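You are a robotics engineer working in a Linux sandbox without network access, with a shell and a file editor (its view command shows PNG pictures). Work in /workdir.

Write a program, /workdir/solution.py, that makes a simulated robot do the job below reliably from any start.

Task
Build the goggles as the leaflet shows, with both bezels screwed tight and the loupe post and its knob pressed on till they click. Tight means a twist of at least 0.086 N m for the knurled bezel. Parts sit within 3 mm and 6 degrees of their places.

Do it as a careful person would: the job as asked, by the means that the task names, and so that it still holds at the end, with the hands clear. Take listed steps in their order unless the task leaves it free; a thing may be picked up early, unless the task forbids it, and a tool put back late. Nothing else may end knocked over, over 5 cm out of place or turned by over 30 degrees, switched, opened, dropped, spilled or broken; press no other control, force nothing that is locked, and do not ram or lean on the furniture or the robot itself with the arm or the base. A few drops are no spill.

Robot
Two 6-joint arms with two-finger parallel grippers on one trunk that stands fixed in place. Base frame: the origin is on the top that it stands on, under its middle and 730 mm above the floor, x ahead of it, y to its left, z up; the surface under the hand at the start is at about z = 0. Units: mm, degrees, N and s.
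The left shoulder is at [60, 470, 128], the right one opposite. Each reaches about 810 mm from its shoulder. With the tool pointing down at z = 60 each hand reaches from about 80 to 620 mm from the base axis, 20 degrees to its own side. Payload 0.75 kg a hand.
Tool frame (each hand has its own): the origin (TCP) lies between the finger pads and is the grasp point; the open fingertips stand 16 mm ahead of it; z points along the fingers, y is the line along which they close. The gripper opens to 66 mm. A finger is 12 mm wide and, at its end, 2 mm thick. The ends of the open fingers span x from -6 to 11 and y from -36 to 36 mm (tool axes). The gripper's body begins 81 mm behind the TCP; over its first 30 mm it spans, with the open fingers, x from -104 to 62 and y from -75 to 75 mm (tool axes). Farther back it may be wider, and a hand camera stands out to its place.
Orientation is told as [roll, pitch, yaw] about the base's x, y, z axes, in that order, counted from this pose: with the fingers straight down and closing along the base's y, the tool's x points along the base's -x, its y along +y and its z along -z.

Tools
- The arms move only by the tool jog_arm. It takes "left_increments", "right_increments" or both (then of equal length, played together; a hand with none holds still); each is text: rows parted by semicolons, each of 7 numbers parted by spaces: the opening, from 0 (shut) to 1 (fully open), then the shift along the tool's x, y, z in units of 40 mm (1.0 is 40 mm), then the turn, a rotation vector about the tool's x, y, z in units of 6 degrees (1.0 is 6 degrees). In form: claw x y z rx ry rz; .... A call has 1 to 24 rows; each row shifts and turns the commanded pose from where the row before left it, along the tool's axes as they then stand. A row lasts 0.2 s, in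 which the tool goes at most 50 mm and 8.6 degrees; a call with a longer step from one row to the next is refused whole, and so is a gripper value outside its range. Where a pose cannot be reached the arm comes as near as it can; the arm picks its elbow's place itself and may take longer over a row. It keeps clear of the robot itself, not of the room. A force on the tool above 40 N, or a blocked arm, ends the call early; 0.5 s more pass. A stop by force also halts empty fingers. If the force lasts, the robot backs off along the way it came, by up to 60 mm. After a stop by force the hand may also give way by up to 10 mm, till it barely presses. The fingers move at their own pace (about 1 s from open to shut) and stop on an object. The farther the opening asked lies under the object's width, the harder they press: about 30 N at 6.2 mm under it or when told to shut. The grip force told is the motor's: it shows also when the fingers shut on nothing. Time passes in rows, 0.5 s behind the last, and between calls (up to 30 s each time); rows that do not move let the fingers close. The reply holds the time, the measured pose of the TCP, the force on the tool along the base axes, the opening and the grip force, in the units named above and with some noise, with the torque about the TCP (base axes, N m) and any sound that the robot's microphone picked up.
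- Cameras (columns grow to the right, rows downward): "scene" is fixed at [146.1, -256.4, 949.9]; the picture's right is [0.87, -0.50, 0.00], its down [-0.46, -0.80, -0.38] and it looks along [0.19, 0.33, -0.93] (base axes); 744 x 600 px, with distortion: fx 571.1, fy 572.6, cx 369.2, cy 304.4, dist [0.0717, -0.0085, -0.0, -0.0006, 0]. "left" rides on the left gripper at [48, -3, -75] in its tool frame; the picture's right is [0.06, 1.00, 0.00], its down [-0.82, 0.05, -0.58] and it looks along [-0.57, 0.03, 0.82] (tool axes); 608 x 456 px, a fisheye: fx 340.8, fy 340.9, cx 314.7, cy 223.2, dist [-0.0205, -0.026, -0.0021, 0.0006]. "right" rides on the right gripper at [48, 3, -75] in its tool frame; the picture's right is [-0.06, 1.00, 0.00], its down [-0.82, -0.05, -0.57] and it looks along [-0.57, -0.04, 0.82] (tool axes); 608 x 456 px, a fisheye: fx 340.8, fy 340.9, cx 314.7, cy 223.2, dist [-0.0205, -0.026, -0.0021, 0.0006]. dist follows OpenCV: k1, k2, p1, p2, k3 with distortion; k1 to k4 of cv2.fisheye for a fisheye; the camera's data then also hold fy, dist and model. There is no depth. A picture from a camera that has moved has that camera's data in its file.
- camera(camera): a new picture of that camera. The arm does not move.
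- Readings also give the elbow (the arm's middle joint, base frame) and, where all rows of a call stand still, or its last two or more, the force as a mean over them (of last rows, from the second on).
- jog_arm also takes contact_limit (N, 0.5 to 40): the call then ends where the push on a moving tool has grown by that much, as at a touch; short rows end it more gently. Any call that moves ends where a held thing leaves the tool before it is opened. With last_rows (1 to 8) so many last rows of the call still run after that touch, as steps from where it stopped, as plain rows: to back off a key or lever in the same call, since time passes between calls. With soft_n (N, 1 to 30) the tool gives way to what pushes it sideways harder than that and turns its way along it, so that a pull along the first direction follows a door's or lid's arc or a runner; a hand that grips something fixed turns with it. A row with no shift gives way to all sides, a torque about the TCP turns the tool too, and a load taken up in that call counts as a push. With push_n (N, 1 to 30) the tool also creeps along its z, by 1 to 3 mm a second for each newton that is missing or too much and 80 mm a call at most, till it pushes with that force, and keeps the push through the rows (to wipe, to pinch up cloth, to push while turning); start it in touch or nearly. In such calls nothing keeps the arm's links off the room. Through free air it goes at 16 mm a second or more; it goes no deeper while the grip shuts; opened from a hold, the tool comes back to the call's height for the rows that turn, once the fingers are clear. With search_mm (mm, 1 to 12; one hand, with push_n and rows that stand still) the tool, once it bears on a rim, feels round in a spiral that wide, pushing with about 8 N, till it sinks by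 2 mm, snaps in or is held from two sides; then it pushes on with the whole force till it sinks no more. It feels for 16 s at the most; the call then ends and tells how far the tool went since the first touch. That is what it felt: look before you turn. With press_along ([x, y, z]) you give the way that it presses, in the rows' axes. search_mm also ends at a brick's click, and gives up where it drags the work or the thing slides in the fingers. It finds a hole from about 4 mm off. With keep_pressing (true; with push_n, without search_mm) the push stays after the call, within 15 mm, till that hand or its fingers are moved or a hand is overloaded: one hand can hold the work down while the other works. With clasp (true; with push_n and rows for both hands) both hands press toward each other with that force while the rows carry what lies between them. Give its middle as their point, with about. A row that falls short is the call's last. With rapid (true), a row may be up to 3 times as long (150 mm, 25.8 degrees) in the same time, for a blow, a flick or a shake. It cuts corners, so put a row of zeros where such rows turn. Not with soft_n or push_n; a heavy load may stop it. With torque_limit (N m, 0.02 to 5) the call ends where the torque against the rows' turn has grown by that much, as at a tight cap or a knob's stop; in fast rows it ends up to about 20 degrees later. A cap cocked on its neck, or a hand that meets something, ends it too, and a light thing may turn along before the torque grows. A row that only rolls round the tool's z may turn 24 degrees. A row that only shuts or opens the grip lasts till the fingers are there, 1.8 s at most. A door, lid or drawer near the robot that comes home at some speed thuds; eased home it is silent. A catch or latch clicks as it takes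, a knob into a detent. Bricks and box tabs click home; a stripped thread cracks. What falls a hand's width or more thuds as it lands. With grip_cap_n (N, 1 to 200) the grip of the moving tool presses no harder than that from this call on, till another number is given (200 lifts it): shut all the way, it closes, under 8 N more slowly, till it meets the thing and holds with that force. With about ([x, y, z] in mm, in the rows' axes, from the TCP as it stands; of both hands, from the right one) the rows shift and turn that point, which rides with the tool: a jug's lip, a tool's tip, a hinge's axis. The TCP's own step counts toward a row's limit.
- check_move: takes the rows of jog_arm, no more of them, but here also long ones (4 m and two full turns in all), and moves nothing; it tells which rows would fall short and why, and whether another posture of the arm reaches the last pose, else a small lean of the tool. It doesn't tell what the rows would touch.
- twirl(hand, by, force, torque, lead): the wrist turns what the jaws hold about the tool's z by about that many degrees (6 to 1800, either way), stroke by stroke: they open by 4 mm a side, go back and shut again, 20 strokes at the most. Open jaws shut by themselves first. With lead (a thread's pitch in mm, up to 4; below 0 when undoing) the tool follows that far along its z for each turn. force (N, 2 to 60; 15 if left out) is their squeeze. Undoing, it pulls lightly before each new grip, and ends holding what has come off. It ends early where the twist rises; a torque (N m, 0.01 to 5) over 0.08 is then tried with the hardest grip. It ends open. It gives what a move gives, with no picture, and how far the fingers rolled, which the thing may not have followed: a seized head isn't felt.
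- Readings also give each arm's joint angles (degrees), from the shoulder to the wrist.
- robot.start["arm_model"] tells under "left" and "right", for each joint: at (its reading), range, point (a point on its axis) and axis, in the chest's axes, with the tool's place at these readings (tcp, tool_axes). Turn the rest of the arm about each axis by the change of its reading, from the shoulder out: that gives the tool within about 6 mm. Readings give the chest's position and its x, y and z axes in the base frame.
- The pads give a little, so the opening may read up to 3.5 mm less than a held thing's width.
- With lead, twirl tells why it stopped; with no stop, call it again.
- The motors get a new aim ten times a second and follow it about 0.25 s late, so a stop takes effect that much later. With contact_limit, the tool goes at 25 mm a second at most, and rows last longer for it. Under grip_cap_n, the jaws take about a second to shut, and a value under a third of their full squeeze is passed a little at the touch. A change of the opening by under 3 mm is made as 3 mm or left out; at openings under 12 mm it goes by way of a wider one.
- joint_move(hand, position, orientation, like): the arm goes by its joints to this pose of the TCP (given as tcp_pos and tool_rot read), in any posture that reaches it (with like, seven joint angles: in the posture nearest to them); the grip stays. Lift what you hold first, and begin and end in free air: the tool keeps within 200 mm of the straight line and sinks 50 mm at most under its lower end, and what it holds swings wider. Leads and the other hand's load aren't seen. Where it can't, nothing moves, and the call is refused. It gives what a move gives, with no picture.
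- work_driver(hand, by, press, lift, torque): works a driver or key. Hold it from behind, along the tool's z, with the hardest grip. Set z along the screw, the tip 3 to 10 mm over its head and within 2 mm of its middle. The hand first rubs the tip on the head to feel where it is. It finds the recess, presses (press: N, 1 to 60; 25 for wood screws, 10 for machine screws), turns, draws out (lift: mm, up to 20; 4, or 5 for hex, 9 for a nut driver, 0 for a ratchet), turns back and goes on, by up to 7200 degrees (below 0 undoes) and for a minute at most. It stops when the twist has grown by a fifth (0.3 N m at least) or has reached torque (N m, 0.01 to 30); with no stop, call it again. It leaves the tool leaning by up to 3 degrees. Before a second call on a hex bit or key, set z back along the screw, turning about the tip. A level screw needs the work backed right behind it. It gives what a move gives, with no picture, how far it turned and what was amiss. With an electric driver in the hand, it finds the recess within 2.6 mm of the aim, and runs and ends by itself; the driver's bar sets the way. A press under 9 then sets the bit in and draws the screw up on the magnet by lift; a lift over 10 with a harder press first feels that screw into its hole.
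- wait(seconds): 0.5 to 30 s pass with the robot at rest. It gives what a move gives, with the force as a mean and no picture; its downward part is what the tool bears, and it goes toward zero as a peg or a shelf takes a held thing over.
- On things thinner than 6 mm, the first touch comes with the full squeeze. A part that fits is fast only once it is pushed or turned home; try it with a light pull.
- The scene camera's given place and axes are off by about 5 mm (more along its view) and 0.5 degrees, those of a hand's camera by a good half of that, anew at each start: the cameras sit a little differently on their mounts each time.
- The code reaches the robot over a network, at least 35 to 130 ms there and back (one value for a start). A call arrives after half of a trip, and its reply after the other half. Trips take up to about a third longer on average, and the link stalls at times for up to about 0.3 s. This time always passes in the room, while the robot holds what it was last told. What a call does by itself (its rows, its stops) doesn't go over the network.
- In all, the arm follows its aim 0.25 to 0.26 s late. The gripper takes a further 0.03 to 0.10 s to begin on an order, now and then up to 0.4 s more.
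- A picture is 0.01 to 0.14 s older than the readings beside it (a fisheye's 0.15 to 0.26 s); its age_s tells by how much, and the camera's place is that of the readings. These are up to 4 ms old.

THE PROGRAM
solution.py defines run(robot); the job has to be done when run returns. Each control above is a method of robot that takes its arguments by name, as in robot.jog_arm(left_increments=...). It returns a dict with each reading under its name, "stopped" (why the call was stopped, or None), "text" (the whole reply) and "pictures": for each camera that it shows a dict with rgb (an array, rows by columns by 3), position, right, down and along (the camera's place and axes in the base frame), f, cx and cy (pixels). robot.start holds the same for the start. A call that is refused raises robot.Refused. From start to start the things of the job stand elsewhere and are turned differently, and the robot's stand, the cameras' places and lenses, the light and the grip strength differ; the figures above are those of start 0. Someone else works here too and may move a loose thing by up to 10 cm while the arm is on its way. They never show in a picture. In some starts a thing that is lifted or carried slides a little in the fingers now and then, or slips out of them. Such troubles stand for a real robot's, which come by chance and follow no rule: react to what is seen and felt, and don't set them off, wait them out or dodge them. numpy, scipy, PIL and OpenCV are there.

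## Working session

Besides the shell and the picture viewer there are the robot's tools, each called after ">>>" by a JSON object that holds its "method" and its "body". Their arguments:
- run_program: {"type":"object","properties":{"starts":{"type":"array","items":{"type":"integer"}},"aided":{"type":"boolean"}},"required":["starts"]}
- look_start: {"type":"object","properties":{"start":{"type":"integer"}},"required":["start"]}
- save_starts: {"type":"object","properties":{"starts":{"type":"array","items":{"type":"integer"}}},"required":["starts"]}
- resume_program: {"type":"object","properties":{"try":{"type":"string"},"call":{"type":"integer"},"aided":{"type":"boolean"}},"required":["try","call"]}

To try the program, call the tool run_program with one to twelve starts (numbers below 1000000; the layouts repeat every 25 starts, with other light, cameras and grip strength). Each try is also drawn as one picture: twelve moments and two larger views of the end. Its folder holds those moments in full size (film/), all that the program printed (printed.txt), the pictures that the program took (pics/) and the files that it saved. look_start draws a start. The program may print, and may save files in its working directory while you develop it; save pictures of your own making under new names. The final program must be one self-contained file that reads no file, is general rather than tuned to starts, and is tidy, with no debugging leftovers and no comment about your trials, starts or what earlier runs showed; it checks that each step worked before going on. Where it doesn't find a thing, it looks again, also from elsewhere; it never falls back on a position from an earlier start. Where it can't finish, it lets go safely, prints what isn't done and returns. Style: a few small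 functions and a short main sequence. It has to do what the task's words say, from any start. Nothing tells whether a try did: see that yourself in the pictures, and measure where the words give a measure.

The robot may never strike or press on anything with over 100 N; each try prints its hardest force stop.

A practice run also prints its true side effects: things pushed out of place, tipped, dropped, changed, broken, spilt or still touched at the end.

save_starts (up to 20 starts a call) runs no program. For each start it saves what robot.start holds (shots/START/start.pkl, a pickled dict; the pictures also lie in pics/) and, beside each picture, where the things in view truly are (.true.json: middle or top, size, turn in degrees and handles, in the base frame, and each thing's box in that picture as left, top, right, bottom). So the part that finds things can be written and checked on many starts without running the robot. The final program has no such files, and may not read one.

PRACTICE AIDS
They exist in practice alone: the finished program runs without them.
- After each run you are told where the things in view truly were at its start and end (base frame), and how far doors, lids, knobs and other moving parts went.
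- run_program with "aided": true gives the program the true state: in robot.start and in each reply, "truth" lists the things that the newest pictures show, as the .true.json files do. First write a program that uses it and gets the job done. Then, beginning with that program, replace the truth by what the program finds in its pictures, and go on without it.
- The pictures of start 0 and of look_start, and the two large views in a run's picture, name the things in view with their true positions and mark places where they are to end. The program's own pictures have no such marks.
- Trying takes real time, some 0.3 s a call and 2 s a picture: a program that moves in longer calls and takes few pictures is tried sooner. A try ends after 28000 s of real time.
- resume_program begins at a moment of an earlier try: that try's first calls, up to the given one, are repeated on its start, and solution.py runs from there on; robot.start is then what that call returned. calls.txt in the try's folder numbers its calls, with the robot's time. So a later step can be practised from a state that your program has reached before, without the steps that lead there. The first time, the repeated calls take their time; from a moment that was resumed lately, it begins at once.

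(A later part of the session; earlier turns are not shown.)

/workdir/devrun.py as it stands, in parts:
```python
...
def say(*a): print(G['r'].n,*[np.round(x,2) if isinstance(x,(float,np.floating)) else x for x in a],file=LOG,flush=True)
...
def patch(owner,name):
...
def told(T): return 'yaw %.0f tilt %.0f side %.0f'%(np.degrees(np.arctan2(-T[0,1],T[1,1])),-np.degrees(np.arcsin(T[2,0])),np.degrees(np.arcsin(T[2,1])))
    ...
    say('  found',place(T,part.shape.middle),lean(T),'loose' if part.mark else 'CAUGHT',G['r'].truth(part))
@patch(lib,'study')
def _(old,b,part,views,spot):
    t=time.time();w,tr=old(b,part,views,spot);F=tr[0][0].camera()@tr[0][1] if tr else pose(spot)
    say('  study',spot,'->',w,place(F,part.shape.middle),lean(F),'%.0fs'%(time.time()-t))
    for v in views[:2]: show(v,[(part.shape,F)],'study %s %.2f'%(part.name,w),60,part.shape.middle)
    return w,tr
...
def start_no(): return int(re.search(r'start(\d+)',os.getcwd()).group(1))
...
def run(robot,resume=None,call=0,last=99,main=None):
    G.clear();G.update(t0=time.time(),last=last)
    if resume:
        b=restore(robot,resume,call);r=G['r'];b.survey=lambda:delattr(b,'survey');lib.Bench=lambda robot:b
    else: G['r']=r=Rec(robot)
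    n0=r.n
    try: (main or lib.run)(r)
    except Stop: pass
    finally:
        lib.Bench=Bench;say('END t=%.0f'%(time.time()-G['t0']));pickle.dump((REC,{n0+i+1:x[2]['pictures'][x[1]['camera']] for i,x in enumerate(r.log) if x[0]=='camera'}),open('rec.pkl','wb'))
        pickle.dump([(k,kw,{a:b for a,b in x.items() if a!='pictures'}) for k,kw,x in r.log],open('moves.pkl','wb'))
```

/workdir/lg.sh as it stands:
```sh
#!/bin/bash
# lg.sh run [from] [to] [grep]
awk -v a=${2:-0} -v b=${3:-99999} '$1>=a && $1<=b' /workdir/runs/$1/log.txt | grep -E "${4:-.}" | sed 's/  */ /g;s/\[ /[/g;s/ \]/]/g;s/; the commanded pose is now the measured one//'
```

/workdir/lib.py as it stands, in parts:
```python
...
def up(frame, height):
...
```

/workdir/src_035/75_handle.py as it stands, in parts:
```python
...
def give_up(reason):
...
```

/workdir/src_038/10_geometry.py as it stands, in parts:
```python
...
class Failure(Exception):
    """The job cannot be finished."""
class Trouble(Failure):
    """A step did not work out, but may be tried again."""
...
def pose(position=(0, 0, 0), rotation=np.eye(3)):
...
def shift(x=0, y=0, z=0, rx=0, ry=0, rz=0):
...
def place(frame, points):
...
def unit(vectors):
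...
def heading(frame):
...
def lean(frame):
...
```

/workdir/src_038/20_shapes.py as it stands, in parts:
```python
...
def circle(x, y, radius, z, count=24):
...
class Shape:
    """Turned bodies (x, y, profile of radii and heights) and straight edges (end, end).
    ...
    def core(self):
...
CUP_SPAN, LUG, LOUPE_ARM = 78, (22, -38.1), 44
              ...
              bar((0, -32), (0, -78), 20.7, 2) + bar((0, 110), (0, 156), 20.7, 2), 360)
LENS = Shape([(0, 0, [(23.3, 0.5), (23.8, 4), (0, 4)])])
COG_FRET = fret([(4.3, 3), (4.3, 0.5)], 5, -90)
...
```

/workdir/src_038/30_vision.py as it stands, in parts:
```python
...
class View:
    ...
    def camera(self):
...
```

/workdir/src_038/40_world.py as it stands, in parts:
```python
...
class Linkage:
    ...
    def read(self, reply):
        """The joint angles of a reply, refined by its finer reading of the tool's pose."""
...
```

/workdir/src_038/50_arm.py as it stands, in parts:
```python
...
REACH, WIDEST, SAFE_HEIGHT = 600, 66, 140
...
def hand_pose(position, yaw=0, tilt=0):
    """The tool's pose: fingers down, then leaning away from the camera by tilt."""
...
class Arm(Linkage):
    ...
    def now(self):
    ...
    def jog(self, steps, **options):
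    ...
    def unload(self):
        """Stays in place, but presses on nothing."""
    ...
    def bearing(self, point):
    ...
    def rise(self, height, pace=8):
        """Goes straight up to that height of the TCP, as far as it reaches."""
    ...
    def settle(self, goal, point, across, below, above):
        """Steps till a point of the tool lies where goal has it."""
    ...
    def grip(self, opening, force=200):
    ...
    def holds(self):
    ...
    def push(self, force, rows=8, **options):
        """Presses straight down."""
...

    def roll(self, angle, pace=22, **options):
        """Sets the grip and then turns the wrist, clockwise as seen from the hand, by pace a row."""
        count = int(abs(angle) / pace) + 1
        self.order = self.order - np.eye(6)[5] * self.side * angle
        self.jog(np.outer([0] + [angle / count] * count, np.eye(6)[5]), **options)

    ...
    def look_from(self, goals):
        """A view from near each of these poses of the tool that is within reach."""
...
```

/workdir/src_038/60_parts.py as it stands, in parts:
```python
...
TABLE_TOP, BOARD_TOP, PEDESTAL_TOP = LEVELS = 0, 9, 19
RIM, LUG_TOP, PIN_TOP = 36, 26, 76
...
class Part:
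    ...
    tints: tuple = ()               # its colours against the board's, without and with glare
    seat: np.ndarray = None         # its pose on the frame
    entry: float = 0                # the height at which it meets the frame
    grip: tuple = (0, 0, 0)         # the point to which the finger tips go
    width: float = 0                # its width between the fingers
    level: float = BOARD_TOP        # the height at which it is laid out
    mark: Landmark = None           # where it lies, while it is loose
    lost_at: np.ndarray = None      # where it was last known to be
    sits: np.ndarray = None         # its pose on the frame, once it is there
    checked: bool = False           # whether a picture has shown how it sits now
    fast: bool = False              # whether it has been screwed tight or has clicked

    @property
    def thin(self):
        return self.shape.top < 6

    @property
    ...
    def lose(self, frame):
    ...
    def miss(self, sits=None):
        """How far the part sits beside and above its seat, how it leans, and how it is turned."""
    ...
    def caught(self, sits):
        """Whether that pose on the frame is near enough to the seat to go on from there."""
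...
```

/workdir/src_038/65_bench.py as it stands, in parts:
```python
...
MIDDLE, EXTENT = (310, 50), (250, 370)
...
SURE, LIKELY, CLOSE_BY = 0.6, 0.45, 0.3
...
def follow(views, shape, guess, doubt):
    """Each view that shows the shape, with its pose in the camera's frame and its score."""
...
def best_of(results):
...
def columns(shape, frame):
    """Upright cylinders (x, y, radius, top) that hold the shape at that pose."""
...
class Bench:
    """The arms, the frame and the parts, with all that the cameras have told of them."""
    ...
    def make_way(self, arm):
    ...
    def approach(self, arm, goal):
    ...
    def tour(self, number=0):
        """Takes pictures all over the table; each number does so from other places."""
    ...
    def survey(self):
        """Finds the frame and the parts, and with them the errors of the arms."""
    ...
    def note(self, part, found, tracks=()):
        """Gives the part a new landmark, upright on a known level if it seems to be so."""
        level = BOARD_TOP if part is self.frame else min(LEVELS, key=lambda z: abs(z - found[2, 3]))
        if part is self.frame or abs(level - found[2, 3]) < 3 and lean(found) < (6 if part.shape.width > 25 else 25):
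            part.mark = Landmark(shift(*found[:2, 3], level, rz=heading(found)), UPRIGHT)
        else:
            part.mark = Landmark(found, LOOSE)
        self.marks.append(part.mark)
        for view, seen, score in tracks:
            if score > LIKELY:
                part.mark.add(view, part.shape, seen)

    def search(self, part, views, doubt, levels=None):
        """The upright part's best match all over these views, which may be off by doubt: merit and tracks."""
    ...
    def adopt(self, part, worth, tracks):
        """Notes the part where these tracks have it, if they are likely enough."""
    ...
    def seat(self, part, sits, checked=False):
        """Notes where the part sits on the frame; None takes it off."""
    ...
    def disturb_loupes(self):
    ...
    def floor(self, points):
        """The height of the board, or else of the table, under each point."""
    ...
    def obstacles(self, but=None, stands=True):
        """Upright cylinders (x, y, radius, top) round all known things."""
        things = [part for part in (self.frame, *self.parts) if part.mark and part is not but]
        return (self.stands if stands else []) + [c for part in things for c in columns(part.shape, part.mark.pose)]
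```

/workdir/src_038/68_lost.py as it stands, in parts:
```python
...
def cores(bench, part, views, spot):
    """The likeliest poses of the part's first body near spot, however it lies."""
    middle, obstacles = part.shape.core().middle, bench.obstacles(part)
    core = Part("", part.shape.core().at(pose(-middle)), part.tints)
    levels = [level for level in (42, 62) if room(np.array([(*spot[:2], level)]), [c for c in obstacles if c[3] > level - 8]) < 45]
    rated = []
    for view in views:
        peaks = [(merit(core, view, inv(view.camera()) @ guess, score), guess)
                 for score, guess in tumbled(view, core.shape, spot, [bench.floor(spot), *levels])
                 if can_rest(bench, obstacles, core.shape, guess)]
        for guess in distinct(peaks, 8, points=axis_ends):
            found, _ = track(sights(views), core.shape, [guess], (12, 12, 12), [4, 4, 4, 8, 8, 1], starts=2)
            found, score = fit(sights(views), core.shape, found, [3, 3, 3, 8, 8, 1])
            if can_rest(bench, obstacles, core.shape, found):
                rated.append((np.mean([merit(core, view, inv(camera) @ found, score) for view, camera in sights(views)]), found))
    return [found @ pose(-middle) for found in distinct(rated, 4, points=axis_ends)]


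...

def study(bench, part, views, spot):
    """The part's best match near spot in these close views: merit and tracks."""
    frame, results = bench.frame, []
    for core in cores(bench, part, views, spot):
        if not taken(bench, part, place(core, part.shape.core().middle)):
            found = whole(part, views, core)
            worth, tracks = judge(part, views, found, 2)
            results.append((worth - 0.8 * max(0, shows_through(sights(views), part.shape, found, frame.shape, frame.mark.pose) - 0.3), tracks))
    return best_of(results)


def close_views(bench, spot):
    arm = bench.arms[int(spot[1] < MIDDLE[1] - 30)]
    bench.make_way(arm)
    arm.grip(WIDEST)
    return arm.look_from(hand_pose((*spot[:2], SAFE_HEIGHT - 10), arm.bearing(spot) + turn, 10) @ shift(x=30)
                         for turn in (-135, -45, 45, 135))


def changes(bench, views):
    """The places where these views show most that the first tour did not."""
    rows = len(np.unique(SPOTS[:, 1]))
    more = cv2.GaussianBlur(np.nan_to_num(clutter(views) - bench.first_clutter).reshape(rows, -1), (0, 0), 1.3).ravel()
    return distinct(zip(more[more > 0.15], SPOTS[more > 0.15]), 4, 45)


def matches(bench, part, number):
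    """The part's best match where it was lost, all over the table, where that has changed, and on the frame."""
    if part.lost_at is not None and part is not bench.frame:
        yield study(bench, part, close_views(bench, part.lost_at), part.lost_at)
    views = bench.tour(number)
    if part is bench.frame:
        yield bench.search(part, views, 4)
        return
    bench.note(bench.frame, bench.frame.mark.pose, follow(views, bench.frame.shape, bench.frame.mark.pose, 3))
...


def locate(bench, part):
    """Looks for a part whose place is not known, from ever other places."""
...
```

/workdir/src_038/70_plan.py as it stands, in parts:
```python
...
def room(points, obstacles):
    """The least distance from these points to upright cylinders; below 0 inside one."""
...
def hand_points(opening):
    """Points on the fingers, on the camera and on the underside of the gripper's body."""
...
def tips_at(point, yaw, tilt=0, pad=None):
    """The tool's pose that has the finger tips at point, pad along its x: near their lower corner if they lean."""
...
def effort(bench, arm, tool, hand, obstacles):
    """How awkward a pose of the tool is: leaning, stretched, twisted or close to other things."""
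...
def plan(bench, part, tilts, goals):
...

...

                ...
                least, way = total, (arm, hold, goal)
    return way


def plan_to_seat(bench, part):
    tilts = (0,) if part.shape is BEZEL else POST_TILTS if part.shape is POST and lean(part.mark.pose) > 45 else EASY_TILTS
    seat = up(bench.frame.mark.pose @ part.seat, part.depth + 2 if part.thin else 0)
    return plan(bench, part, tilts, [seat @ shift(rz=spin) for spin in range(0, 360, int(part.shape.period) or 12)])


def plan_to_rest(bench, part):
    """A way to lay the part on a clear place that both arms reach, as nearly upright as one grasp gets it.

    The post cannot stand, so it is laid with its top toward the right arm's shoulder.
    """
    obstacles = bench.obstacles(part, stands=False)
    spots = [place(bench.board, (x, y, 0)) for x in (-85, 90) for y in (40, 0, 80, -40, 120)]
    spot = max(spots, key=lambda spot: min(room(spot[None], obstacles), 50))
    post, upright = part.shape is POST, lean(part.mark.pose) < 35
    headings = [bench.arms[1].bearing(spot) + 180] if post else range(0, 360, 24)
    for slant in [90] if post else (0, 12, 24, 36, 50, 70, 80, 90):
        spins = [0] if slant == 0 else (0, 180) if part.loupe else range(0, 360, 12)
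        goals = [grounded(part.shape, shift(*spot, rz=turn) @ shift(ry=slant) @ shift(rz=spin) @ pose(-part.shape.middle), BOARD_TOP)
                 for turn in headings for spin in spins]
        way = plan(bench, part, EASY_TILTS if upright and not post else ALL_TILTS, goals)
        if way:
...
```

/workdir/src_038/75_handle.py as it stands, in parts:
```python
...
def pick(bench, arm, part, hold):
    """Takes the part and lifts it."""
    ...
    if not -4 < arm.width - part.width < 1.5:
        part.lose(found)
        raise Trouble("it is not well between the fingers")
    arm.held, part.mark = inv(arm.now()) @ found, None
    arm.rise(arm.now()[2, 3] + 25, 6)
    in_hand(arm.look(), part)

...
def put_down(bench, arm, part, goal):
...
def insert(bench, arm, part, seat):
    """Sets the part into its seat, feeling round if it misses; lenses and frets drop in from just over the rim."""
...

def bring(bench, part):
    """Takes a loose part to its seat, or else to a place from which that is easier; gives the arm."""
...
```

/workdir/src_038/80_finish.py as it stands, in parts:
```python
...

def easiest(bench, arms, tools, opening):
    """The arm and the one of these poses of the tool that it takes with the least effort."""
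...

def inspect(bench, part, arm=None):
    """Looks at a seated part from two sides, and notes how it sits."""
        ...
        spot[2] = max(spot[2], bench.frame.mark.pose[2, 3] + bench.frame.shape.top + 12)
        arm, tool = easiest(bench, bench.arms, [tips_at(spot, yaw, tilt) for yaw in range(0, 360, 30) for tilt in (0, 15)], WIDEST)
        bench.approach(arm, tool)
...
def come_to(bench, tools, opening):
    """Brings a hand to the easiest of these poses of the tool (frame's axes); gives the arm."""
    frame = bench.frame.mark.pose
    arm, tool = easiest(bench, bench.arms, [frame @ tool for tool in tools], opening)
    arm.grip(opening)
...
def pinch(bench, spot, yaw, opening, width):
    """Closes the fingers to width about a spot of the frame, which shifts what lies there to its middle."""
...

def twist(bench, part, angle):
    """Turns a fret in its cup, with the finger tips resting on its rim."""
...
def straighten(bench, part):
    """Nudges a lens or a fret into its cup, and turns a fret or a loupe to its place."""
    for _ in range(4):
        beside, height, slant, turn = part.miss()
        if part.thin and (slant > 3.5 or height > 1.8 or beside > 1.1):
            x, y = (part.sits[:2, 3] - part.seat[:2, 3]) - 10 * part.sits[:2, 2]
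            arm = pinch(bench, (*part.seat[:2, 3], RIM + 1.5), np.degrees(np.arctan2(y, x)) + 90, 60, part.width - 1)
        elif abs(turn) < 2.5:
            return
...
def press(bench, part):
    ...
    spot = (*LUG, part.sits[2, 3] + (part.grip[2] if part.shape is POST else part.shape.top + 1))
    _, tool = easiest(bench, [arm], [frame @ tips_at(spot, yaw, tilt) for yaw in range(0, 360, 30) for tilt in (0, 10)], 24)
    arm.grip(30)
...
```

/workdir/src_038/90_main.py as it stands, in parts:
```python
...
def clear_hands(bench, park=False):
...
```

```bash
cd /workdir; python - <<'E'
import re
def sub(f,a,b):
    s=open('src/'+f).read(); assert s.count(a)==1,(f,a,s.count(a)); open('src/'+f,'w').write(s.replace(a,b))
sub('20_shapes.py','''LENS = Shape(''','''STRAP = Shape([(x, CUP_SPAN / 2 + side * y, [(11, 0), (11, top)]) for side in (1, -1)
               for x, y, top in ((0, 0, 22), (0, 80, 2), (0, 95, 2), (0, 110, 2), (-7, 128, 4), (7, 128, 4))])
LENS = Shape(''')
sub('60_parts.py','''    sits: np.ndarray = None ''','''    snags: int = 0                  # how often in a row the fingers have failed to take it
    sits: np.ndarray = None ''')
sub('65_bench.py','(6 if part.shape.width > 25 else 25)','(3.5 if part.shape.width > 25 else 25)')
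sub('65_bench.py','''        things = [part for part in (self.frame, *self.parts) if part.mark and part is not but]
        return (self.stands if stands else []) + [c for part in things for c in columns(part.shape, part.mark.pose)]''',
'''        things = [(part.shape, part.mark.pose) for part in (self.frame, *self.parts) if part.mark and part is not but]
        if stands and self.frame.mark and but is not self.frame:
            things.append((STRAP, self.frame.mark.pose))
        return (self.stands if stands else []) + [column for thing in things for column in columns(*thing)]''')
sub('68_lost.py','''    levels = [level for level in (42, 62) if room(np.array([(*spot[:2], level)]), [c for c in obstacles if c[3] > level - 8]) < 45]
''','''    levels = [level for level in (PEDESTAL_TOP, 42, 62)
              if room(np.array([(*spot[:2], level)]), [c for c in obstacles if -8 < c[3] - level < 12]) < 45]
''')
sub('68_lost.py','''def study(bench, part, views, spot):
    """The part's best match near spot in these close views: merit and tracks."""
    frame, results = bench.frame, []
''','''def close_views(bench, spot):
    arm = bench.arms[int(spot[1] < MIDDLE[1] - 30)]
    bench.make_way(arm)
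    arm.grip(WIDEST)
    return arm.look_from(hand_pose((*spot[:2], SAFE_HEIGHT - 10), arm.bearing(spot) + turn, 10) @ shift(x=30)
                         for turn in (-135, -45, 45, 135))


def study(bench, part, spot):
    """Looks at spot from close by; gives the part's best match there: merit and tracks."""
    frame, views, results = bench.frame, close_views(bench, spot), []
''')
s=open('src/68_lost.py').read()
i=s.rindex('def close_views');j=s.index('def changes');s=s[:i]+s[j:]
i=s.index('def matches');j=s.index('def locate')
s=s[:i]+'''def leads(bench, part, number):
    """Places worth a close look: where the part was lost, where the table shows its like or a change, and the cups."""
    if part.lost_at is not None:
        yield part.lost_at
    views = bench.tour(number)
    bench.note(bench.frame, bench.frame.mark.pose, follow(views, bench.frame.shape, bench.frame.mark.pose, 3))
    for view, seen, _ in bench.search(part, views, 4, LEVELS)[1][:1]:
        yield place(view.camera() @ seen, part.shape.core().middle)
    yield from changes(bench, views)
    yield from place(bench.frame.mark.pose, [(0, 0, RIM), (0, CUP_SPAN, RIM)])


def find(bench, part, number):
    """The part's best match; each number looks from other places."""
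    if part is bench.frame:
        return bench.search(part, bench.tour(number), 4)
    results = []
    for spot in leads(bench, part, number):
        results.append(study(bench, part, spot))
        if results[-1][0] > SURE:
            break
    return best_of(results)


def locate(bench, part):
    """Looks for a part whose place is not known."""
    if not any(bench.adopt(part, *find(bench, part, number)) for number in range(3)):
        raise Failure(f"the {part.name} is not to be seen")
    sits = inv(bench.frame.mark.pose) @ part.mark.pose
    if part is not bench.frame and part.caught(sits):
        bench.seat(part, sits)
'''
open('src/68_lost.py','w').write(s)

sub('70_plan.py','''        if way:
            return way
    raise Trouble("it is out of reach")''','''        if way:
            return way
    return None


def easiest(bench, arms, tools, opening, but):
    """The arm and the one of these poses of the tool that it takes with the least effort."""
    hand, obstacles = hand_points(opening), bench.obstacles(but)
    cost, arm, tool = min(((effort(bench, arm, tool, hand, obstacles), arm, tool) for arm in arms for tool in tools),
                          key=lambda way: way[0])
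    return (arm, tool) if cost < np.inf else give_up(f"the {but.name} is out of reach")


def way_out(bench, part):
    """The level step that leads the part into most open space, and up no edge."""
    start, obstacles = place(part.mark.pose, part.shape.middle), bench.obstacles(part)
    start[2] = bench.floor(start)

    def openness(step):
        path = start + np.outer((0.5, 1, 1.5), step)
        climb = max(0, bench.floor(path[-1]) - start[2])
        return sum(min(room(point[None], obstacles), 60) for point in path) - 0.3 * norm(path[-1, :2] - MIDDLE) - 10 * climb

    return max(circle(0, 0, 35, 0), key=openness)''')
s=open('src/80_finish.py').read()
i=s.index('def easiest');j=s.index('def inspect');s=s[:i]+s[j:]
s=s.replace('for tilt in (0, 15)], WIDEST)','for tilt in (0, 15)], WIDEST, bench.frame)').replace('for tool in tools], opening)','for tool in tools], opening, bench.frame)').replace('for tilt in (0, 10)], 24)','for tilt in (0, 10)], 24, bench.frame)')
open('src/80_finish.py','w').write(s)

sub('75_handle.py','''        part.lose(found)
        raise Trouble("it is not well between the fingers")
    arm.held, part.mark = inv(arm.now()) @ found, None
''','''        raise Trouble("it is not well between the fingers")
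    arm.held, part.mark, part.snags = inv(arm.now()) @ found, None, 0
''')
s=open('src/75_handle.py').read()
i=s.index('def bring')
s=s[:i]+'''def drag_clear(bench, part):
    """Draws a part that the fingers cannot take into the open, with the shut tips on its top."""
    step, hull = way_out(bench, part), place(part.mark.pose, part.shape.hull)
    top = hull[(hull[:, 2] + 0.1 * hull @ unit(step)).argmax()]
    spot = top - 2 * unit(step) * (part.width > 40) + (0, 0, 3)
    arm, tool = easiest(bench, bench.arms, [tips_at(spot, yaw, tilt) for yaw in range(0, 360, 30) for tilt in (0, 15, 30)], 0, part)
    part.snags = 0
    part.lose(pose(step / 2) @ part.mark.pose)
    arm.grip(0)
    bench.approach(arm, up(tool, 12))
    arm.settle(tool, (3.3, 0, 16), 1, 1, 2)
    arm.push(3)
    arm.slide(step, 3)
    arm.unload()
    arm.rise(arm.now()[2, 3] + 30)


def bring(bench, part):
    """Takes a loose part to its seat, or else to a place from which that is easier; gives the arm."""
    direct = plan_to_seat(bench, part)
    arm, hold, goal = direct or plan_to_rest(bench, part) or (None, None, None)
    origin = part.mark.pose
    bench.disturb_loupes()
    if not arm or part.snags > 1 or room(place(origin @ hold, hand_points(part.opening)), bench.obstacles(part)) < -2:
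        return drag_clear(bench, part)
    arm.held = None
    try:
        pick(bench, arm, part, hold)
        if direct:
            insert(bench, arm, part, part.seat @ shift(rz=heading(inv(bench.frame.mark.pose @ part.seat) @ goal)))
        else:
            put_down(bench, arm, part, goal)
    except Trouble:
        if part.mark:
            part.snags += 1
            part.lose(part.mark.pose)
        elif arm.held is not None and arm.opening == 0:
            part.lose(arm.now() @ arm.held)
            arm.unload()
            if arm.holds():
                put_down(bench, arm, part, origin)
        raise
    return arm
'''
open('src/75_handle.py','w').write(s)
sub('50_arm.py','''    def roll(self''','''    def slide(self, step, force):
        """Moves by a level step while pressing down."""
        axes = self.told(self.order)[:3, :3]
        self.jog([np.r_[step @ axes / 12, 0, 0, 0]] * 12, push_n=force, press_along=(-axes[2]).tolist())

    def roll(self''')
sub('80_finish.py','''def twist(bench''','''def rake(bench, part, yaw):
    """Presses on the edge of a lens or fret that rides on the rim, which frees its low edge, and draws it inward."""
    spot = (*part.seat[:2, 3], RIM + part.shape.top + 4)
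    arm = come_to(bench, [tips_at(spot, yaw + flip, tilt) for flip in (0, 180) for tilt in (0, 8, 16)], 45)
    arm.push(3)
    arm.opening = 36
    arm.push(3)
    arm.unload()
    return arm


def twist(bench''')
sub('80_finish.py','''    for _ in range(4):
        beside, height, slant, turn = part.miss()''','''    for attempt in range(4):
        beside, height, slant, turn = part.miss()''')
sub('80_finish.py','''            arm = pinch(bench, (*part.seat[:2, 3], RIM + 1.5), np.degrees(np.arctan2(y, x)) + 90, 60, part.width - 1)
''','''            yaw = np.degrees(np.arctan2(y, x)) + 90
            arm = rake(bench, part, yaw) if attempt % 2 == 0 else pinch(bench, (*part.seat[:2, 3], RIM + 1.5), yaw, 60, part.width - 1)
''')
s=open('devrun.py').read()
s=s.replace('''def _(old,b,part,views,spot):
    t=time.time();w,tr=old(b,part,views,spot);F''','''def _(old,b,part,spot):
    t=time.time();w,tr=old(b,part,spot);views=G['views'];F''').replace('''@patch(lib,'study')''','''@patch(lib,'close_views')
def _(old,*a):
    G['views']=o=old(*a);return o
@patch(lib,'rake')
def _(old,b,part,yaw):
    say(' RAKE',yaw);return old(b,part,yaw)
@patch(lib,'drag_clear')
def _(old,b,part):
    say(' DRAG',part.name,way_out(b,part));return old(b,part)
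@patch(Arm,'slide')
def _(old,a,step,force):
    z=a.now()[:3,3];old(a,step,force);say('  slide',step,'went',a.now()[:3,3]-z,'F',a.load)
@patch(lib,'study')''')
open('devrun.py','w').write(s)
E
./build.sh; python -c "import devrun"; rm -f log.txt
cat > solution.py <<'E'
import sys
sys.path.insert(0,'/workdir')
import devrun
def run(robot):
    devrun.run(robot,resume='038_start2005',call=196,last=0)
E
```

```text
(no output)
```

>>> {"method": "resume_program", "body": {"try": "038_start2005", "call": 196, "aided": true}}

```text
start 2005: the program crashed; ended at 213 s after 0 calls; force stops 0; side effects: none; picture: runs/039_start2005/film.png
truly, at the start (base frame, mm): goggle frame middle [325.0, 50.0, 27.0], turned -90.0 degrees; green lens middle [350.0, -165.0, 21.0], turned -90.0 degrees; orange lens middle [415.0, 220.0, 21.0], turned -90.0 degrees; copper cog fret middle [415.0, -110.0, 21.0], turned -90.0 degrees; silver cross fret middle [350.0, 265.0, 21.0], turned -90.0 degrees; large loupe middle [436.0, 65.0, 15.0], turned -70.0 degrees; small loupe middle [473.0, 191.0, 15.0], turned 102.0 degrees; knurled bezel middle [192.0, 248.0, 12.0], turned 109.0 degrees; knurled bezel middle [182.0, -125.0, 11.0], turned 104.0 degrees; loupe post middle [440.0, -35.0, 40.0], turned -90.0 degrees; copper knob middle [488.0, 37.0, 17.0], turned 97.0 degrees; beige project board middle [370.0, 50.0, 10.0], turned -90.0 degrees; goggles leaflet middle [640.0, 50.0, 133.0], turned -90.0 degrees
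truly, at the end (base frame, mm): goggle frame middle [323.0, 40.0, 27.0], turned -89.0 degrees; green lens middle [323.0, 81.0, 44.0], turned -67.0 degrees; orange lens middle [415.0, 220.0, 21.0], turned -90.0 degrees; copper cog fret middle [415.0, -110.0, 21.0], turned -90.0 degrees; silver cross fret middle [350.0, 265.0, 21.0], turned -90.0 degrees; large loupe middle [436.0, 65.0, 15.0], turned -70.0 degrees; small loupe middle [473.0, 191.0, 15.0], turned 102.0 degrees; knurled bezel middle [192.0, 248.0, 12.0], turned 109.0 degrees; knurled bezel middle [182.0, -125.0, 11.0], turned 104.0 degrees; loupe post middle [440.0, -35.0, 40.0], turned -90.0 degrees; copper knob middle [488.0, 37.0, 17.0], turned 97.0 degrees; beige project board middle [370.0, 50.0, 10.0], turned -90.0 degrees; goggles leaflet middle [640.0, 50.0, 133.0], turned -90.0 degrees
Traceback (most recent call last):
  File "solution.py", line 5, in run
    devrun.run(robot,resume='038_start2005',call=196,last=0)
    ~~~~~~~~~~^^^^^^^^^^^^^^^^^^^^^^^^^^^^^^^^^^^^^^^^^^^^^^
  File "/workdir/devrun.py", line 139, in run
    try: (main or lib.run)(r)
         ~~~~~~~~~~~~~~~~~^^^
  File "/workdir/lib.py", line 1704, in run
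    build(bench)
    ~~~~~^^^^^^^
  File "/workdir/lib.py", line 1694, in build
    install(bench, part)
    ~~~~~~~^^^^^^^^^^^^^
  File "/workdir/devrun.py", line 11, in <lambda>
    def deco(f): setattr(owner,name,lambda *a,**k:f(old,*a,**k))
                                                  ~^^^^^^^^^^^^
  File "/workdir/devrun.py", line 125, in _
    save(b,'state%04d.pkl'%G['r'].n)
    ~~~~^^^^^^^^^^^^^^^^^^^^^^^^^^^^
  File "/workdir/devrun.py", line 118, in save
    pickle.dump((b,r.n),open(name,'wb'))
    ~~~~~~~~~~~^^^^^^^^^^^^^^^^^^^^^^^^^
_pickle.PicklingError: Can't pickle <class 'lib.Bench'>: it's not the same object as lib.Bench
```

```bash
cd /workdir; python - <<'E'
s=open('devrun.py').read()
s=s.replace("b.survey=lambda:delattr(b,'survey');lib.Bench=lambda robot:b","b.survey=lambda:(delattr(b,'survey'),setattr(lib,'Bench',Bench));lib.Bench=lambda robot:b")
s=s.replace("    n0=r.n\n","    n0=r.n\n    if main: lib.Bench=Bench\n")
open('devrun.py','w').write(s)
E
```

```text
(no output)
```

>>> {"method": "resume_program", "body": {"try": "038_start2005", "call": 196, "aided": true}}

```text
start 2005: the program ran to its end; ended at 245 s after 32 calls; force stops 0; side effects: none; picture: runs/040_start2005/film.png
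truly, at the start (base frame, mm): goggle frame middle [325.0, 50.0, 27.0], turned -90.0 degrees; green lens middle [350.0, -165.0, 21.0], turned -90.0 degrees; orange lens middle [415.0, 220.0, 21.0], turned -90.0 degrees; copper cog fret middle [415.0, -110.0, 21.0], turned -90.0 degrees; silver cross fret middle [350.0, 265.0, 21.0], turned -90.0 degrees; large loupe middle [436.0, 65.0, 15.0], turned -70.0 degrees; small loupe middle [473.0, 191.0, 15.0], turned 102.0 degrees; knurled bezel middle [192.0, 248.0, 12.0], turned 109.0 degrees; knurled bezel middle [182.0, -125.0, 11.0], turned 104.0 degrees; loupe post middle [440.0, -35.0, 40.0], turned -90.0 degrees; copper knob middle [488.0, 37.0, 17.0], turned 97.0 degrees; beige project board middle [370.0, 50.0, 10.0], turned -90.0 degrees; goggles leaflet middle [640.0, 50.0, 133.0], turned -90.0 degrees
truly, at the end (base frame, mm): goggle frame middle [323.0, 40.0, 27.0], turned -89.0 degrees; green lens middle [322.0, 79.0, 41.0], turned -68.0 degrees; orange lens middle [415.0, 220.0, 21.0], turned -90.0 degrees; copper cog fret middle [415.0, -110.0, 21.0], turned -90.0 degrees; silver cross fret middle [350.0, 265.0, 21.0], turned -90.0 degrees; large loupe middle [436.0, 65.0, 15.0], turned -70.0 degrees; small loupe middle [473.0, 191.0, 15.0], turned 102.0 degrees; knurled bezel middle [192.0, 248.0, 12.0], turned 109.0 degrees; knurled bezel middle [182.0, -125.0, 11.0], turned 104.0 degrees; loupe post middle [440.0, -35.0, 40.0], turned -90.0 degrees; copper knob middle [488.0, 37.0, 17.0], turned 97.0 degrees; beige project board middle [370.0, 50.0, 10.0], turned -90.0 degrees; goggles leaflet middle [640.0, 50.0, 133.0], turned -90.0 degrees
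```

```bash
cd /workdir; ./lg.sh 040_start2005
```

```text
196 == 0 green lens t=0
206 see frame 0.77 moved [0.15 0. -0.12 0.01 -0.02 -0.01] own [0.04 -0.04 -0.23 -0.02 -0.08]
206 see frame 0.81 moved [-0.1 0.11 -0.08 -0.02 -0.02 0.04] own [-0.01 0.06 -0.35 -0.17 -0.12]
206 INSPECT green lens 0.86 thru 0.11 [2.75 3.03 10.17 0.] [1.27 2.44 3.03 8.81 -5.09]
206 RAKE 151.42
212 see frame 0.72 moved [-0.4 -0.01 0.24 -0. 0.04 -0.1] own [-0.01 -0.03 0.24 -0.2 0.02]
218 settle 5 [-0.07 -0.21 0.49] ang [0.03 -0.03 -0.1] F 1.9
219 push 3 went [0.8 -0.74 -8.57] F 11.8
220 push 3 went [-2.54 -2.79 0.22] F 5.2
228 see frame 0.76 moved [0.34 -0.05 0. 0.02 -0.02 0.06] own [-0.01 -0.01 0.22 -0.11 -0.04]
228 see frame 0.75 moved [-0.03 -0.02 -0.07 0.03 -0.01 0.02] own [0.01 -0.05 -0.23 0.15 -0.07]
228 INSPECT green lens 0.84 thru 0.26 [0.58 -0.06 2.5 0.] [0.14 -0.56 -0.06 2.22 1.16]
228 DONE green lens
228 END t=85
```

```bash
cd /workdir
cat > tests.py <<'E'
"""dev: special trials"""
from devrun import *
import devrun
def start(r):
    b=Bench(r);b.survey();G['b']=b;return b
def relocate(r):
    b=start(r)
    for p in b.parts:
        T=p.mark.pose;p.lose(T);lib.locate(b,p);say('RELOCATED',p.name,gap(T,p.mark.pose))
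def drags(r):
    b=start(r)
    for k in (0,3,4,5,7,8,9):
        p=b.parts[k];T=p.mark.pose
        try: lib.drag_clear(b,p)
        except Trouble as t: say('TROUBLE',t);lib.clear_hands(b,True)
        lib.locate(b,p);say('DRAGGED',p.name,p.mark.pose[:3,3]-T[:3,3],lean(p.mark.pose))
def offsets():
    rng=np.random.default_rng(start_no())
    @patch(lib,'insert')
    def _(old,b,arm,part,seat):
        a=rng.uniform(0,6.3);d=rng.uniform(2,4.5)*np.array([np.cos(a),np.sin(a)]);say(' OFFSET',d)
        old(b,arm,part,shift(*d)@seat)
E
cat > solution.py <<'E'
import sys
sys.path.insert(0,'/workdir')
import devrun,tests
def run(robot):
    n=devrun.start_no()
    if n==3000: devrun.run(robot,main=tests.relocate)
    elif n<3003: devrun.run(robot,main=tests.drags)
    else: tests.offsets();devrun.run(robot,last=3)
E
```

```text
(no output)
```

>>> {"method": "run_program", "body": {"starts": [3000,3001,3003,3004,3005,3006], "aided": true}}

```text
start 3000: the program ran to its end; ended at 387 s after 195 calls; force stops 0; side effects: none; picture: runs/041_start3000/film.png
truly, at the start (base frame, mm): goggle frame middle [325.0, 50.0, 27.0], turned -90.0 degrees; green lens middle [350.0, -165.0, 21.0], turned -90.0 degrees; orange lens middle [415.0, 220.0, 21.0], turned -90.0 degrees; copper cog fret middle [415.0, -110.0, 21.0], turned -90.0 degrees; silver cross fret middle [350.0, 265.0, 21.0], turned -90.0 degrees; large loupe middle [436.0, 65.0, 15.0], turned -70.0 degrees; small loupe middle [484.0, 271.0, 15.0], turned -150.0 degrees; knurled bezel middle [193.0, 255.0, 12.0], turned -153.0 degrees; knurled bezel middle [209.0, -144.0, 15.0], turned 116.0 degrees; loupe post middle [440.0, -35.0, 40.0], turned -90.0 degrees; copper knob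 middle [452.0, -202.0, 17.0], turned 168.0 degrees; beige project board middle [370.0, 50.0, 10.0], turned -90.0 degrees; goggles leaflet middle [646.0, 50.0, 133.0], turned -89.0 degrees
truly, at the end (base frame, mm): goggle frame middle [325.0, 50.0, 27.0], turned -90.0 degrees; green lens middle [350.0, -165.0, 21.0], turned -90.0 degrees; orange lens middle [415.0, 220.0, 21.0], turned -90.0 degrees; copper cog fret middle [415.0, -110.0, 21.0], turned -90.0 degrees; silver cross fret middle [350.0, 265.0, 21.0], turned -90.0 degrees; large loupe middle [436.0, 65.0, 15.0], turned -70.0 degrees; small loupe middle [484.0, 271.0, 15.0], turned -150.0 degrees; knurled bezel middle [193.0, 255.0, 12.0], turned -153.0 degrees; knurled bezel middle [209.0, -144.0, 15.0], turned 116.0 degrees; loupe post middle [440.0, -35.0, 40.0], turned -90.0 degrees; copper knob middle [452.0, -202.0, 17.0], turned 168.0 degrees; beige project board middle [370.0, 50.0, 10.0], turned -90.0 degrees; goggles leaflet middle [646.0, 50.0, 133.0], turned -89.0 degrees

start 3001: the program ran to its end; ended at 420 s after 246 calls; force stops 0; side effects: none; picture: runs/041_start3001/film.png
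truly, at the start (base frame, mm): goggle frame middle [325.0, 50.0, 27.0], turned -90.0 degrees; green lens middle [350.0, -165.0, 21.0], turned -90.0 degrees; orange lens middle [415.0, 220.0, 21.0], turned -90.0 degrees; copper cog fret middle [415.0, -110.0, 21.0], turned -90.0 degrees; silver cross fret middle [350.0, 265.0, 21.0], turned -90.0 degrees; large loupe middle [436.0, 65.0, 15.0], turned -70.0 degrees; small loupe middle [444.0, 292.0, 15.0], turned 11.0 degrees; knurled bezel middle [77.0, 150.0, 6.0], turned -73.0 degrees; knurled bezel middle [259.0, -207.0, 15.0], turned 50.0 degrees; loupe post middle [440.0, -35.0, 40.0], turned -90.0 degrees; copper knob middle [211.0, -118.0, 17.0], turned -135.0 degrees; beige project board middle [370.0, 50.0, 10.0], turned -90.0 degrees; goggles leaflet middle [642.0, 69.0, 133.0], turned -90.0 degrees
truly, at the end (base frame, mm): goggle frame middle [325.0, 50.0, 27.0], turned -90.0 degrees; green lens middle [343.0, -160.0, 21.0], turned -90.0 degrees; orange lens middle [415.0, 220.0, 21.0], turned -90.0 degrees; copper cog fret middle [415.0, -110.0, 21.0], turned -90.0 degrees; silver cross fret middle [348.0, 264.0, 21.0], turned -91.0 degrees; large loupe middle [435.0, 62.0, 15.0], turned -65.0 degrees; small loupe middle [422.0, 311.0, 15.0], turned 11.0 degrees; knurled bezel middle [83.0, 147.0, 6.0], turned -74.0 degrees; knurled bezel middle [259.0, -205.0, 15.0], turned 50.0 degrees; loupe post middle [440.0, -35.0, 40.0], turned -90.0 degrees; copper knob middle [213.0, -114.0, 17.0], turned -129.0 degrees; beige project board middle [370.0, 50.0, 10.0], turned -90.0 degrees; goggles leaflet middle [642.0, 69.0, 133.0], turned -90.0 degrees
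truly, parts that move: light switch rocker turns from -7 (shut) to 7 (open) degrees: 7 at the start, 7 to 7 on the way, 7 at the end

start 3003: the program ran to its end; ended at 366 s after 315 calls; force stops 0; side effects: none; picture: runs/041_start3003/film.png
truly, at the start (base frame, mm): goggle frame middle [325.0, 33.0, 27.0], turned -90.0 degrees; green lens middle [350.0, -182.0, 21.0], turned -90.0 degrees; orange lens middle [415.0, 203.0, 21.0], turned -90.0 degrees; copper cog fret middle [415.0, -127.0, 21.0], turned -90.0 degrees; silver cross fret middle [350.0, 248.0, 21.0], turned -90.0 degrees; large loupe middle [449.0, 49.0, 15.0], turned -74.0 degrees; small loupe middle [331.0, 322.0, 15.0], turned -77.0 degrees; knurled bezel middle [250.0, 250.0, 15.0], turned 171.0 degrees; knurled bezel middle [130.0, -92.0, 6.0], turned 135.0 degrees; loupe post middle [440.0, -52.0, 40.0], turned -90.0 degrees; copper knob middle [244.0, -211.0, 17.0], turned -10.0 degrees; beige project board middle [370.0, 33.0, 10.0], turned -90.0 degrees; goggles leaflet middle [648.0, 30.0, 133.0], turned -89.0 degrees
truly, at the end (base frame, mm): goggle frame middle [325.0, 33.0, 27.0], turned -90.0 degrees; green lens middle [325.0, 72.0, 41.0], turned -65.0 degrees; orange lens middle [325.0, -5.0, 41.0], turned -111.0 degrees; copper cog fret middle [324.0, 73.0, 44.0], turned -88.0 degrees; silver cross fret middle [325.0, -5.0, 44.0], turned -90.0 degrees; large loupe middle [449.0, 49.0, 15.0], turned -74.0 degrees; small loupe middle [331.0, 322.0, 15.0], turned -77.0 degrees; knurled bezel middle [250.0, 250.0, 15.0], turned 171.0 degrees; knurled bezel middle [130.0, -92.0, 6.0], turned 135.0 degrees; loupe post middle [440.0, -52.0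, 40.0], turned -90.0 degrees; copper knob middle [244.0, -211.0, 17.0], turned -10.0 degrees; beige project board middle [370.0, 33.0, 10.0], turned -90.0 degrees; goggles leaflet middle [648.0, 30.0, 133.0], turned -89.0 degrees

start 3004: the program ran to its end; ended at 420 s after 368 calls; force stops 0; side effects: none; picture: runs/041_start3004/film.png
truly, at the start (base frame, mm): goggle frame middle [325.0, 50.0, 27.0], turned -90.0 degrees; green lens middle [350.0, -165.0, 21.0], turned -90.0 degrees; orange lens middle [415.0, 220.0, 21.0], turned -90.0 degrees; copper cog fret middle [415.0, -110.0, 21.0], turned -90.0 degrees; silver cross fret middle [350.0, 265.0, 21.0], turned -90.0 degrees; large loupe middle [436.0, 65.0, 15.0], turned -70.0 degrees; small loupe middle [509.0, 184.0, 15.0], turned -101.0 degrees; knurled bezel middle [196.0, 249.0, 13.0], turned -38.0 degrees; knurled bezel middle [203.0, -181.0, 15.0], turned -42.0 degrees; loupe post middle [440.0, -35.0, 40.0], turned -90.0 degrees; copper knob middle [302.0, -230.0, 17.0], turned -104.0 degrees; beige project board middle [370.0, 50.0, 10.0], turned -90.0 degrees; goggles leaflet middle [644.0, 109.0, 133.0], turned -91.0 degrees
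truly, at the end (base frame, mm): goggle frame middle [323.0, 53.0, 27.0], turned -89.0 degrees; green lens middle [322.0, 92.0, 41.0], turned -89.0 degrees; orange lens middle [324.0, 14.0, 41.0], turned -114.0 degrees; copper cog fret middle [322.0, 92.0, 44.0], turned -89.0 degrees; silver cross fret middle [324.0, 14.0, 44.0], turned -89.0 degrees; large loupe middle [436.0, 65.0, 15.0], turned -70.0 degrees; small loupe middle [510.0, 184.0, 15.0], turned -101.0 degrees; knurled bezel middle [196.0, 249.0, 13.0], turned -38.0 degrees; knurled bezel middle [203.0, -181.0, 15.0], turned -42.0 degrees; loupe post middle [440.0, -35.0, 40.0], turned -90.0 degrees; copper knob middle [302.0, -230.0, 17.0], turned -104.0 degrees; beige project board middle [370.0, 50.0, 10.0], turned -90.0 degrees; goggles leaflet middle [644.0, 109.0, 133.0], turned -91.0 degrees

start 3005: the program ran to its end; ended at 540 s after 449 calls; force stops 0; side effects: none; picture: runs/041_start3005/film.png
truly, at the start (base frame, mm): goggle frame middle [325.0, 50.0, 27.0], turned -90.0 degrees; green lens middle [350.0, -165.0, 21.0], turned -90.0 degrees; orange lens middle [415.0, 220.0, 21.0], turned -90.0 degrees; copper cog fret middle [415.0, -110.0, 21.0], turned -90.0 degrees; silver cross fret middle [350.0, 265.0, 21.0], turned -90.0 degrees; large loupe middle [436.0, 65.0, 15.0], turned -70.0 degrees; small loupe middle [473.0, 191.0, 15.0], turned 102.0 degrees; knurled bezel middle [192.0, 248.0, 12.0], turned 109.0 degrees; knurled bezel middle [182.0, -125.0, 11.0], turned 104.0 degrees; loupe post middle [440.0, -35.0, 40.0], turned -90.0 degrees; copper knob middle [488.0, 37.0, 17.0], turned 97.0 degrees; beige project board middle [370.0,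 50.0, 10.0], turned -90.0 degrees; goggles leaflet middle [640.0, 50.0, 133.0], turned -90.0 degrees
truly, at the end (base frame, mm): goggle frame middle [325.0, 50.0, 27.0], turned -90.0 degrees; green lens middle [325.0, 89.0, 41.0], turned -49.0 degrees; orange lens middle [325.0, 11.0, 41.0], turned -115.0 degrees; copper cog fret middle [325.0, 89.0, 44.0], turned -89.0 degrees; silver cross fret middle [325.0, 11.0, 44.0], turned -90.0 degrees; large loupe middle [436.0, 65.0, 15.0], turned -70.0 degrees; small loupe middle [473.0, 191.0, 15.0], turned 102.0 degrees; knurled bezel middle [192.0, 248.0, 12.0], turned 109.0 degrees; knurled bezel middle [182.0, -125.0, 11.0], turned 104.0 degrees; loupe post middle [440.0, -35.0, 40.0], turned -90.0 degrees; copper knob middle [488.0, 37.0, 17.0], turned 97.0 degrees; beige project board middle [370.0, 50.0, 10.0], turned -90.0 degrees; goggles leaflet middle [640.0, 50.0, 133.0], turned -90.0 degrees
cog fret: it is not on its seat

start 3006: the program ran to its end; ended at 394 s after 329 calls; force stops 0; side effects: none; picture: runs/041_start3006/film.png
truly, at the start (base frame, mm): goggle frame middle [325.0, 50.0, 27.0], turned -90.0 degrees; green lens middle [350.0, -165.0, 21.0], turned -90.0 degrees; orange lens middle [415.0, 220.0, 21.0], turned -90.0 degrees; copper cog fret middle [415.0, -110.0, 21.0], turned -90.0 degrees; silver cross fret middle [350.0, 265.0, 21.0], turned -90.0 degrees; large loupe middle [450.0, 106.0, 15.0], turned 13.0 degrees; small loupe middle [500.0, 216.0, 15.0], turned -95.0 degrees; knurled bezel middle [242.0, 258.0, 15.0], turned -27.0 degrees; knurled bezel middle [470.0, -191.0, 15.0], turned 73.0 degrees; loupe post middle [440.0, -35.0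, 40.0], turned -90.0 degrees; copper knob middle [439.0, 156.0, 17.0], turned 99.0 degrees; beige project board middle [370.0, 50.0, 10.0], turned -90.0 degrees; goggles leaflet middle [641.0, 41.0, 133.0], turned -90.0 degrees
truly, at the end (base frame, mm): goggle frame middle [325.0, 50.0, 27.0], turned -89.0 degrees; green lens middle [324.0, 89.0, 41.0], turned -104.0 degrees; orange lens middle [325.0, 12.0, 41.0], turned -114.0 degrees; copper cog fret middle [324.0, 89.0, 44.0], turned -90.0 degrees; silver cross fret middle [326.0, 12.0, 44.0], turned -90.0 degrees; large loupe middle [450.0, 106.0, 15.0], turned 13.0 degrees; small loupe middle [500.0, 216.0, 15.0], turned -95.0 degrees; knurled bezel middle [242.0, 258.0, 15.0], turned -27.0 degrees; knurled bezel middle [470.0, -191.0, 15.0], turned 73.0 degrees; loupe post middle [440.0, -35.0, 40.0], turned -90.0 degrees; copper knob middle [439.0, 156.0, 17.0], turned 99.0 degrees; beige project board middle [370.0, 50.0, 10.0], turned -90.0 degrees; goggles leaflet middle [641.0, 41.0, 133.0], turned -90.0 degrees
```

```bash
cd /workdir; ./lg.sh 041_start3000 0 9999 'RELOC|study|TROUB'; ./lg.sh 041_start3001 0 9999 'DRAG|study|TROUB|slide|push|settle|!'
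```

```text
64 study [344.15 -166.05 21.2] -> 0.78 [343.94 -166.32 20.05] 0.11 75s
64 RELOCATED green lens [-0.09 0.47 0. 0.04 0.05 26.39]
79 study [408.25 219.75 21.32] -> 0.84 [408.45 219.05 21.99] 1.98 58s
79 RELOCATED orange lens [0.55 -0.25 0.27 -0.09 0.05 -22.87]
94 study [408.96 -110.33 20.91] -> 0.72 [408.29 -109.98 20.76] 0.61 63s
94 RELOCATED cog fret [-0.32 0.33 -0.07 0.05 0.05 -0.15]
109 study [343.08 264.91 20.57] -> 0.8 [343.2 264.53 20.42] 0.2 68s
109 RELOCATED cross fret [-0.32 -0.67 0.26 -0.03 -0.03 -0.41]
123 study [186.15 254.71 12.15] -> 0.71 [187.01 254.18 13.23] 12.95 66s
123 RELOCATED left bezel [0.8 -0.58 0.49 -0.29 0.44 -169.91]
138 study [202.78 -145.02 14.98] -> 0.76 [202.81 -144.93 15.43] 0.53 71s
138 RELOCATED right bezel [0.01 0.19 0.24 0.02 -0.04 4.3]
152 study [433.89 -35.13 40.13] -> 0.68 [432.86 -34.29 38.98] 0.27 89s
152 RELOCATED loupe post [-0.25 0.26 -0.09 -0.04 -0.03 -0.45]
167 study [429.41 65.36 14.87] -> 0.8 [428.47 65.13 15.16] 0.62 81s
167 RELOCATED large loupe [0.17 -0.24 0.21 0.03 0.05 0.15]
180 study [477.39 271.37 14.98] -> 0.79 [478.04 270.71 14.49] 0.98 58s
180 RELOCATED small loupe [-0.01 0.36 -0.06 -0.03 0.07 0.]
195 study [445.98 -202.44 17.38] -> 0.73 [445.89 -202.09 17.] 0.72 56s
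195 RELOCATED knob [-0.05 0.31 -0.06 -0.01 0.01 -0.62]
50 DRAG green lens [-24.75 24.75 0.]
59 settle 5 [-0.68 -0.36 0.66] ang [0.14 -0.65 0.14] F 0.6
60 push 3 went [0.15 0.64 -9.34] F 3.0
61 slide [-24.75 24.75 0.] went [-12.95 11.24 -6.72] F 5.1
77 study [344.16 -152.01 21.12] -> 0.77 [349.92 -159.72 20.29] 2.76 44s
77 DRAGGED green lens [-6.52 4.68 0.15] 0.11
77 DRAG cross fret [-24.75 -24.75 0.]
88 settle 6 [-0.23 0.34 1.37] ang [0.19 -1.34 -0.14] F 2.2
89 push 3 went [-0.04 -0.16 -9.14] F 3.1
90 slide [-24.75 -24.75 0.] went [-16.34 -16.74 -7.34] F 4.1
106 study [341.61 254.31 20.83] -> 0.79 [352.94 264.55 20.94] 1.03 49s
106 DRAGGED cross fret [-0.99 -2.06 0.15] 0.04
106 DRAG left bezel [30.31 -17.5 0.]
115 settle 5 [0.36 0.85 1.24] ang [0.01 -1.39 0.04] F 0.9
116 push 3 went [0.03 -0.4 -3.1] F 8.8
117 slide [30.31 -17.5 0.] went [29.01 -11.83 -5.99] F -0.3
133 study [96.37 142.25 5.98] -> 0.73 [86.94 147.25 7.16] 0.89 49s
133 DRAGGED left bezel [5.88 -3.57 0.18] 0.01
133 DRAG right bezel [0. 35. 0.]
145 settle 7 [0.57 -0.88 -0.27] ang [0.22 -1.45 0.22] F 1.1
146 push 3 went [0.7 1.09 -1.32] F 6.0
147 slide [0. 35. 0.] went [-1.26 28.81 -7.02] F 0.3
163 study [265.23 -189.02 15.05] -> 0.72 [265.7 -204.25 15.72] 1.39 47s
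163 DRAGGED right bezel [0.67 2.35 0.15] 0.06
163 DRAG large loupe [-17.5 -30.31 0.]
173 settle 5 [-0.1 -0.05 0.28] ang [-0.09 -0.53 0.02] F 2.1
174 push 3 went [1.13 -1.28 -1.98] F 6.9
175 slide [-17.5 -30.31 0.] went [-12.54 -20.17 -11.79] F 7.9
191 study [431.93 52.27 15.15] -> 0.79 [440.2 63.98 15.11] 0.85 46s
191 DRAGGED large loupe [-2.44 -3.98 0.] 0.1
191 DRAG small loupe [-24.75 24.75 0.]
199 settle 5 [0.04 -0.03 0.39] ang [-0.07 -0.93 0.18] F 1.4
200 push 3 went [-0.28 0.01 -2.9] F 6.9
201 slide [-24.75 24.75 0.] went [-22.57 19.93 -0.09] F 5.0
217 study [435.34 306.16 14.87] -> 0.77 [425.44 312.27 15.32] 1.4 41s
217 DRAGGED small loupe [-22.2 18.56 0.16] 0.1
217 DRAG knob [17.5 30.31 0.]
228 settle 6 [-0.01 0.73 2.19] ang [-0.17 -1.32 0.31] F 1.9
229 push 3 went [-0.08 0.18 -5.8] F 6.7
230 slide [17.5 30.31 0.] went [14.62 26. -4.1] F 0.1
246 study [225.24 -102.71 17.41] -> 0.65 [218.16 -113.98 15.64] 1.04 38s
246 DRAGGED knob [2.16 4.47 -0.11] 0.02
```

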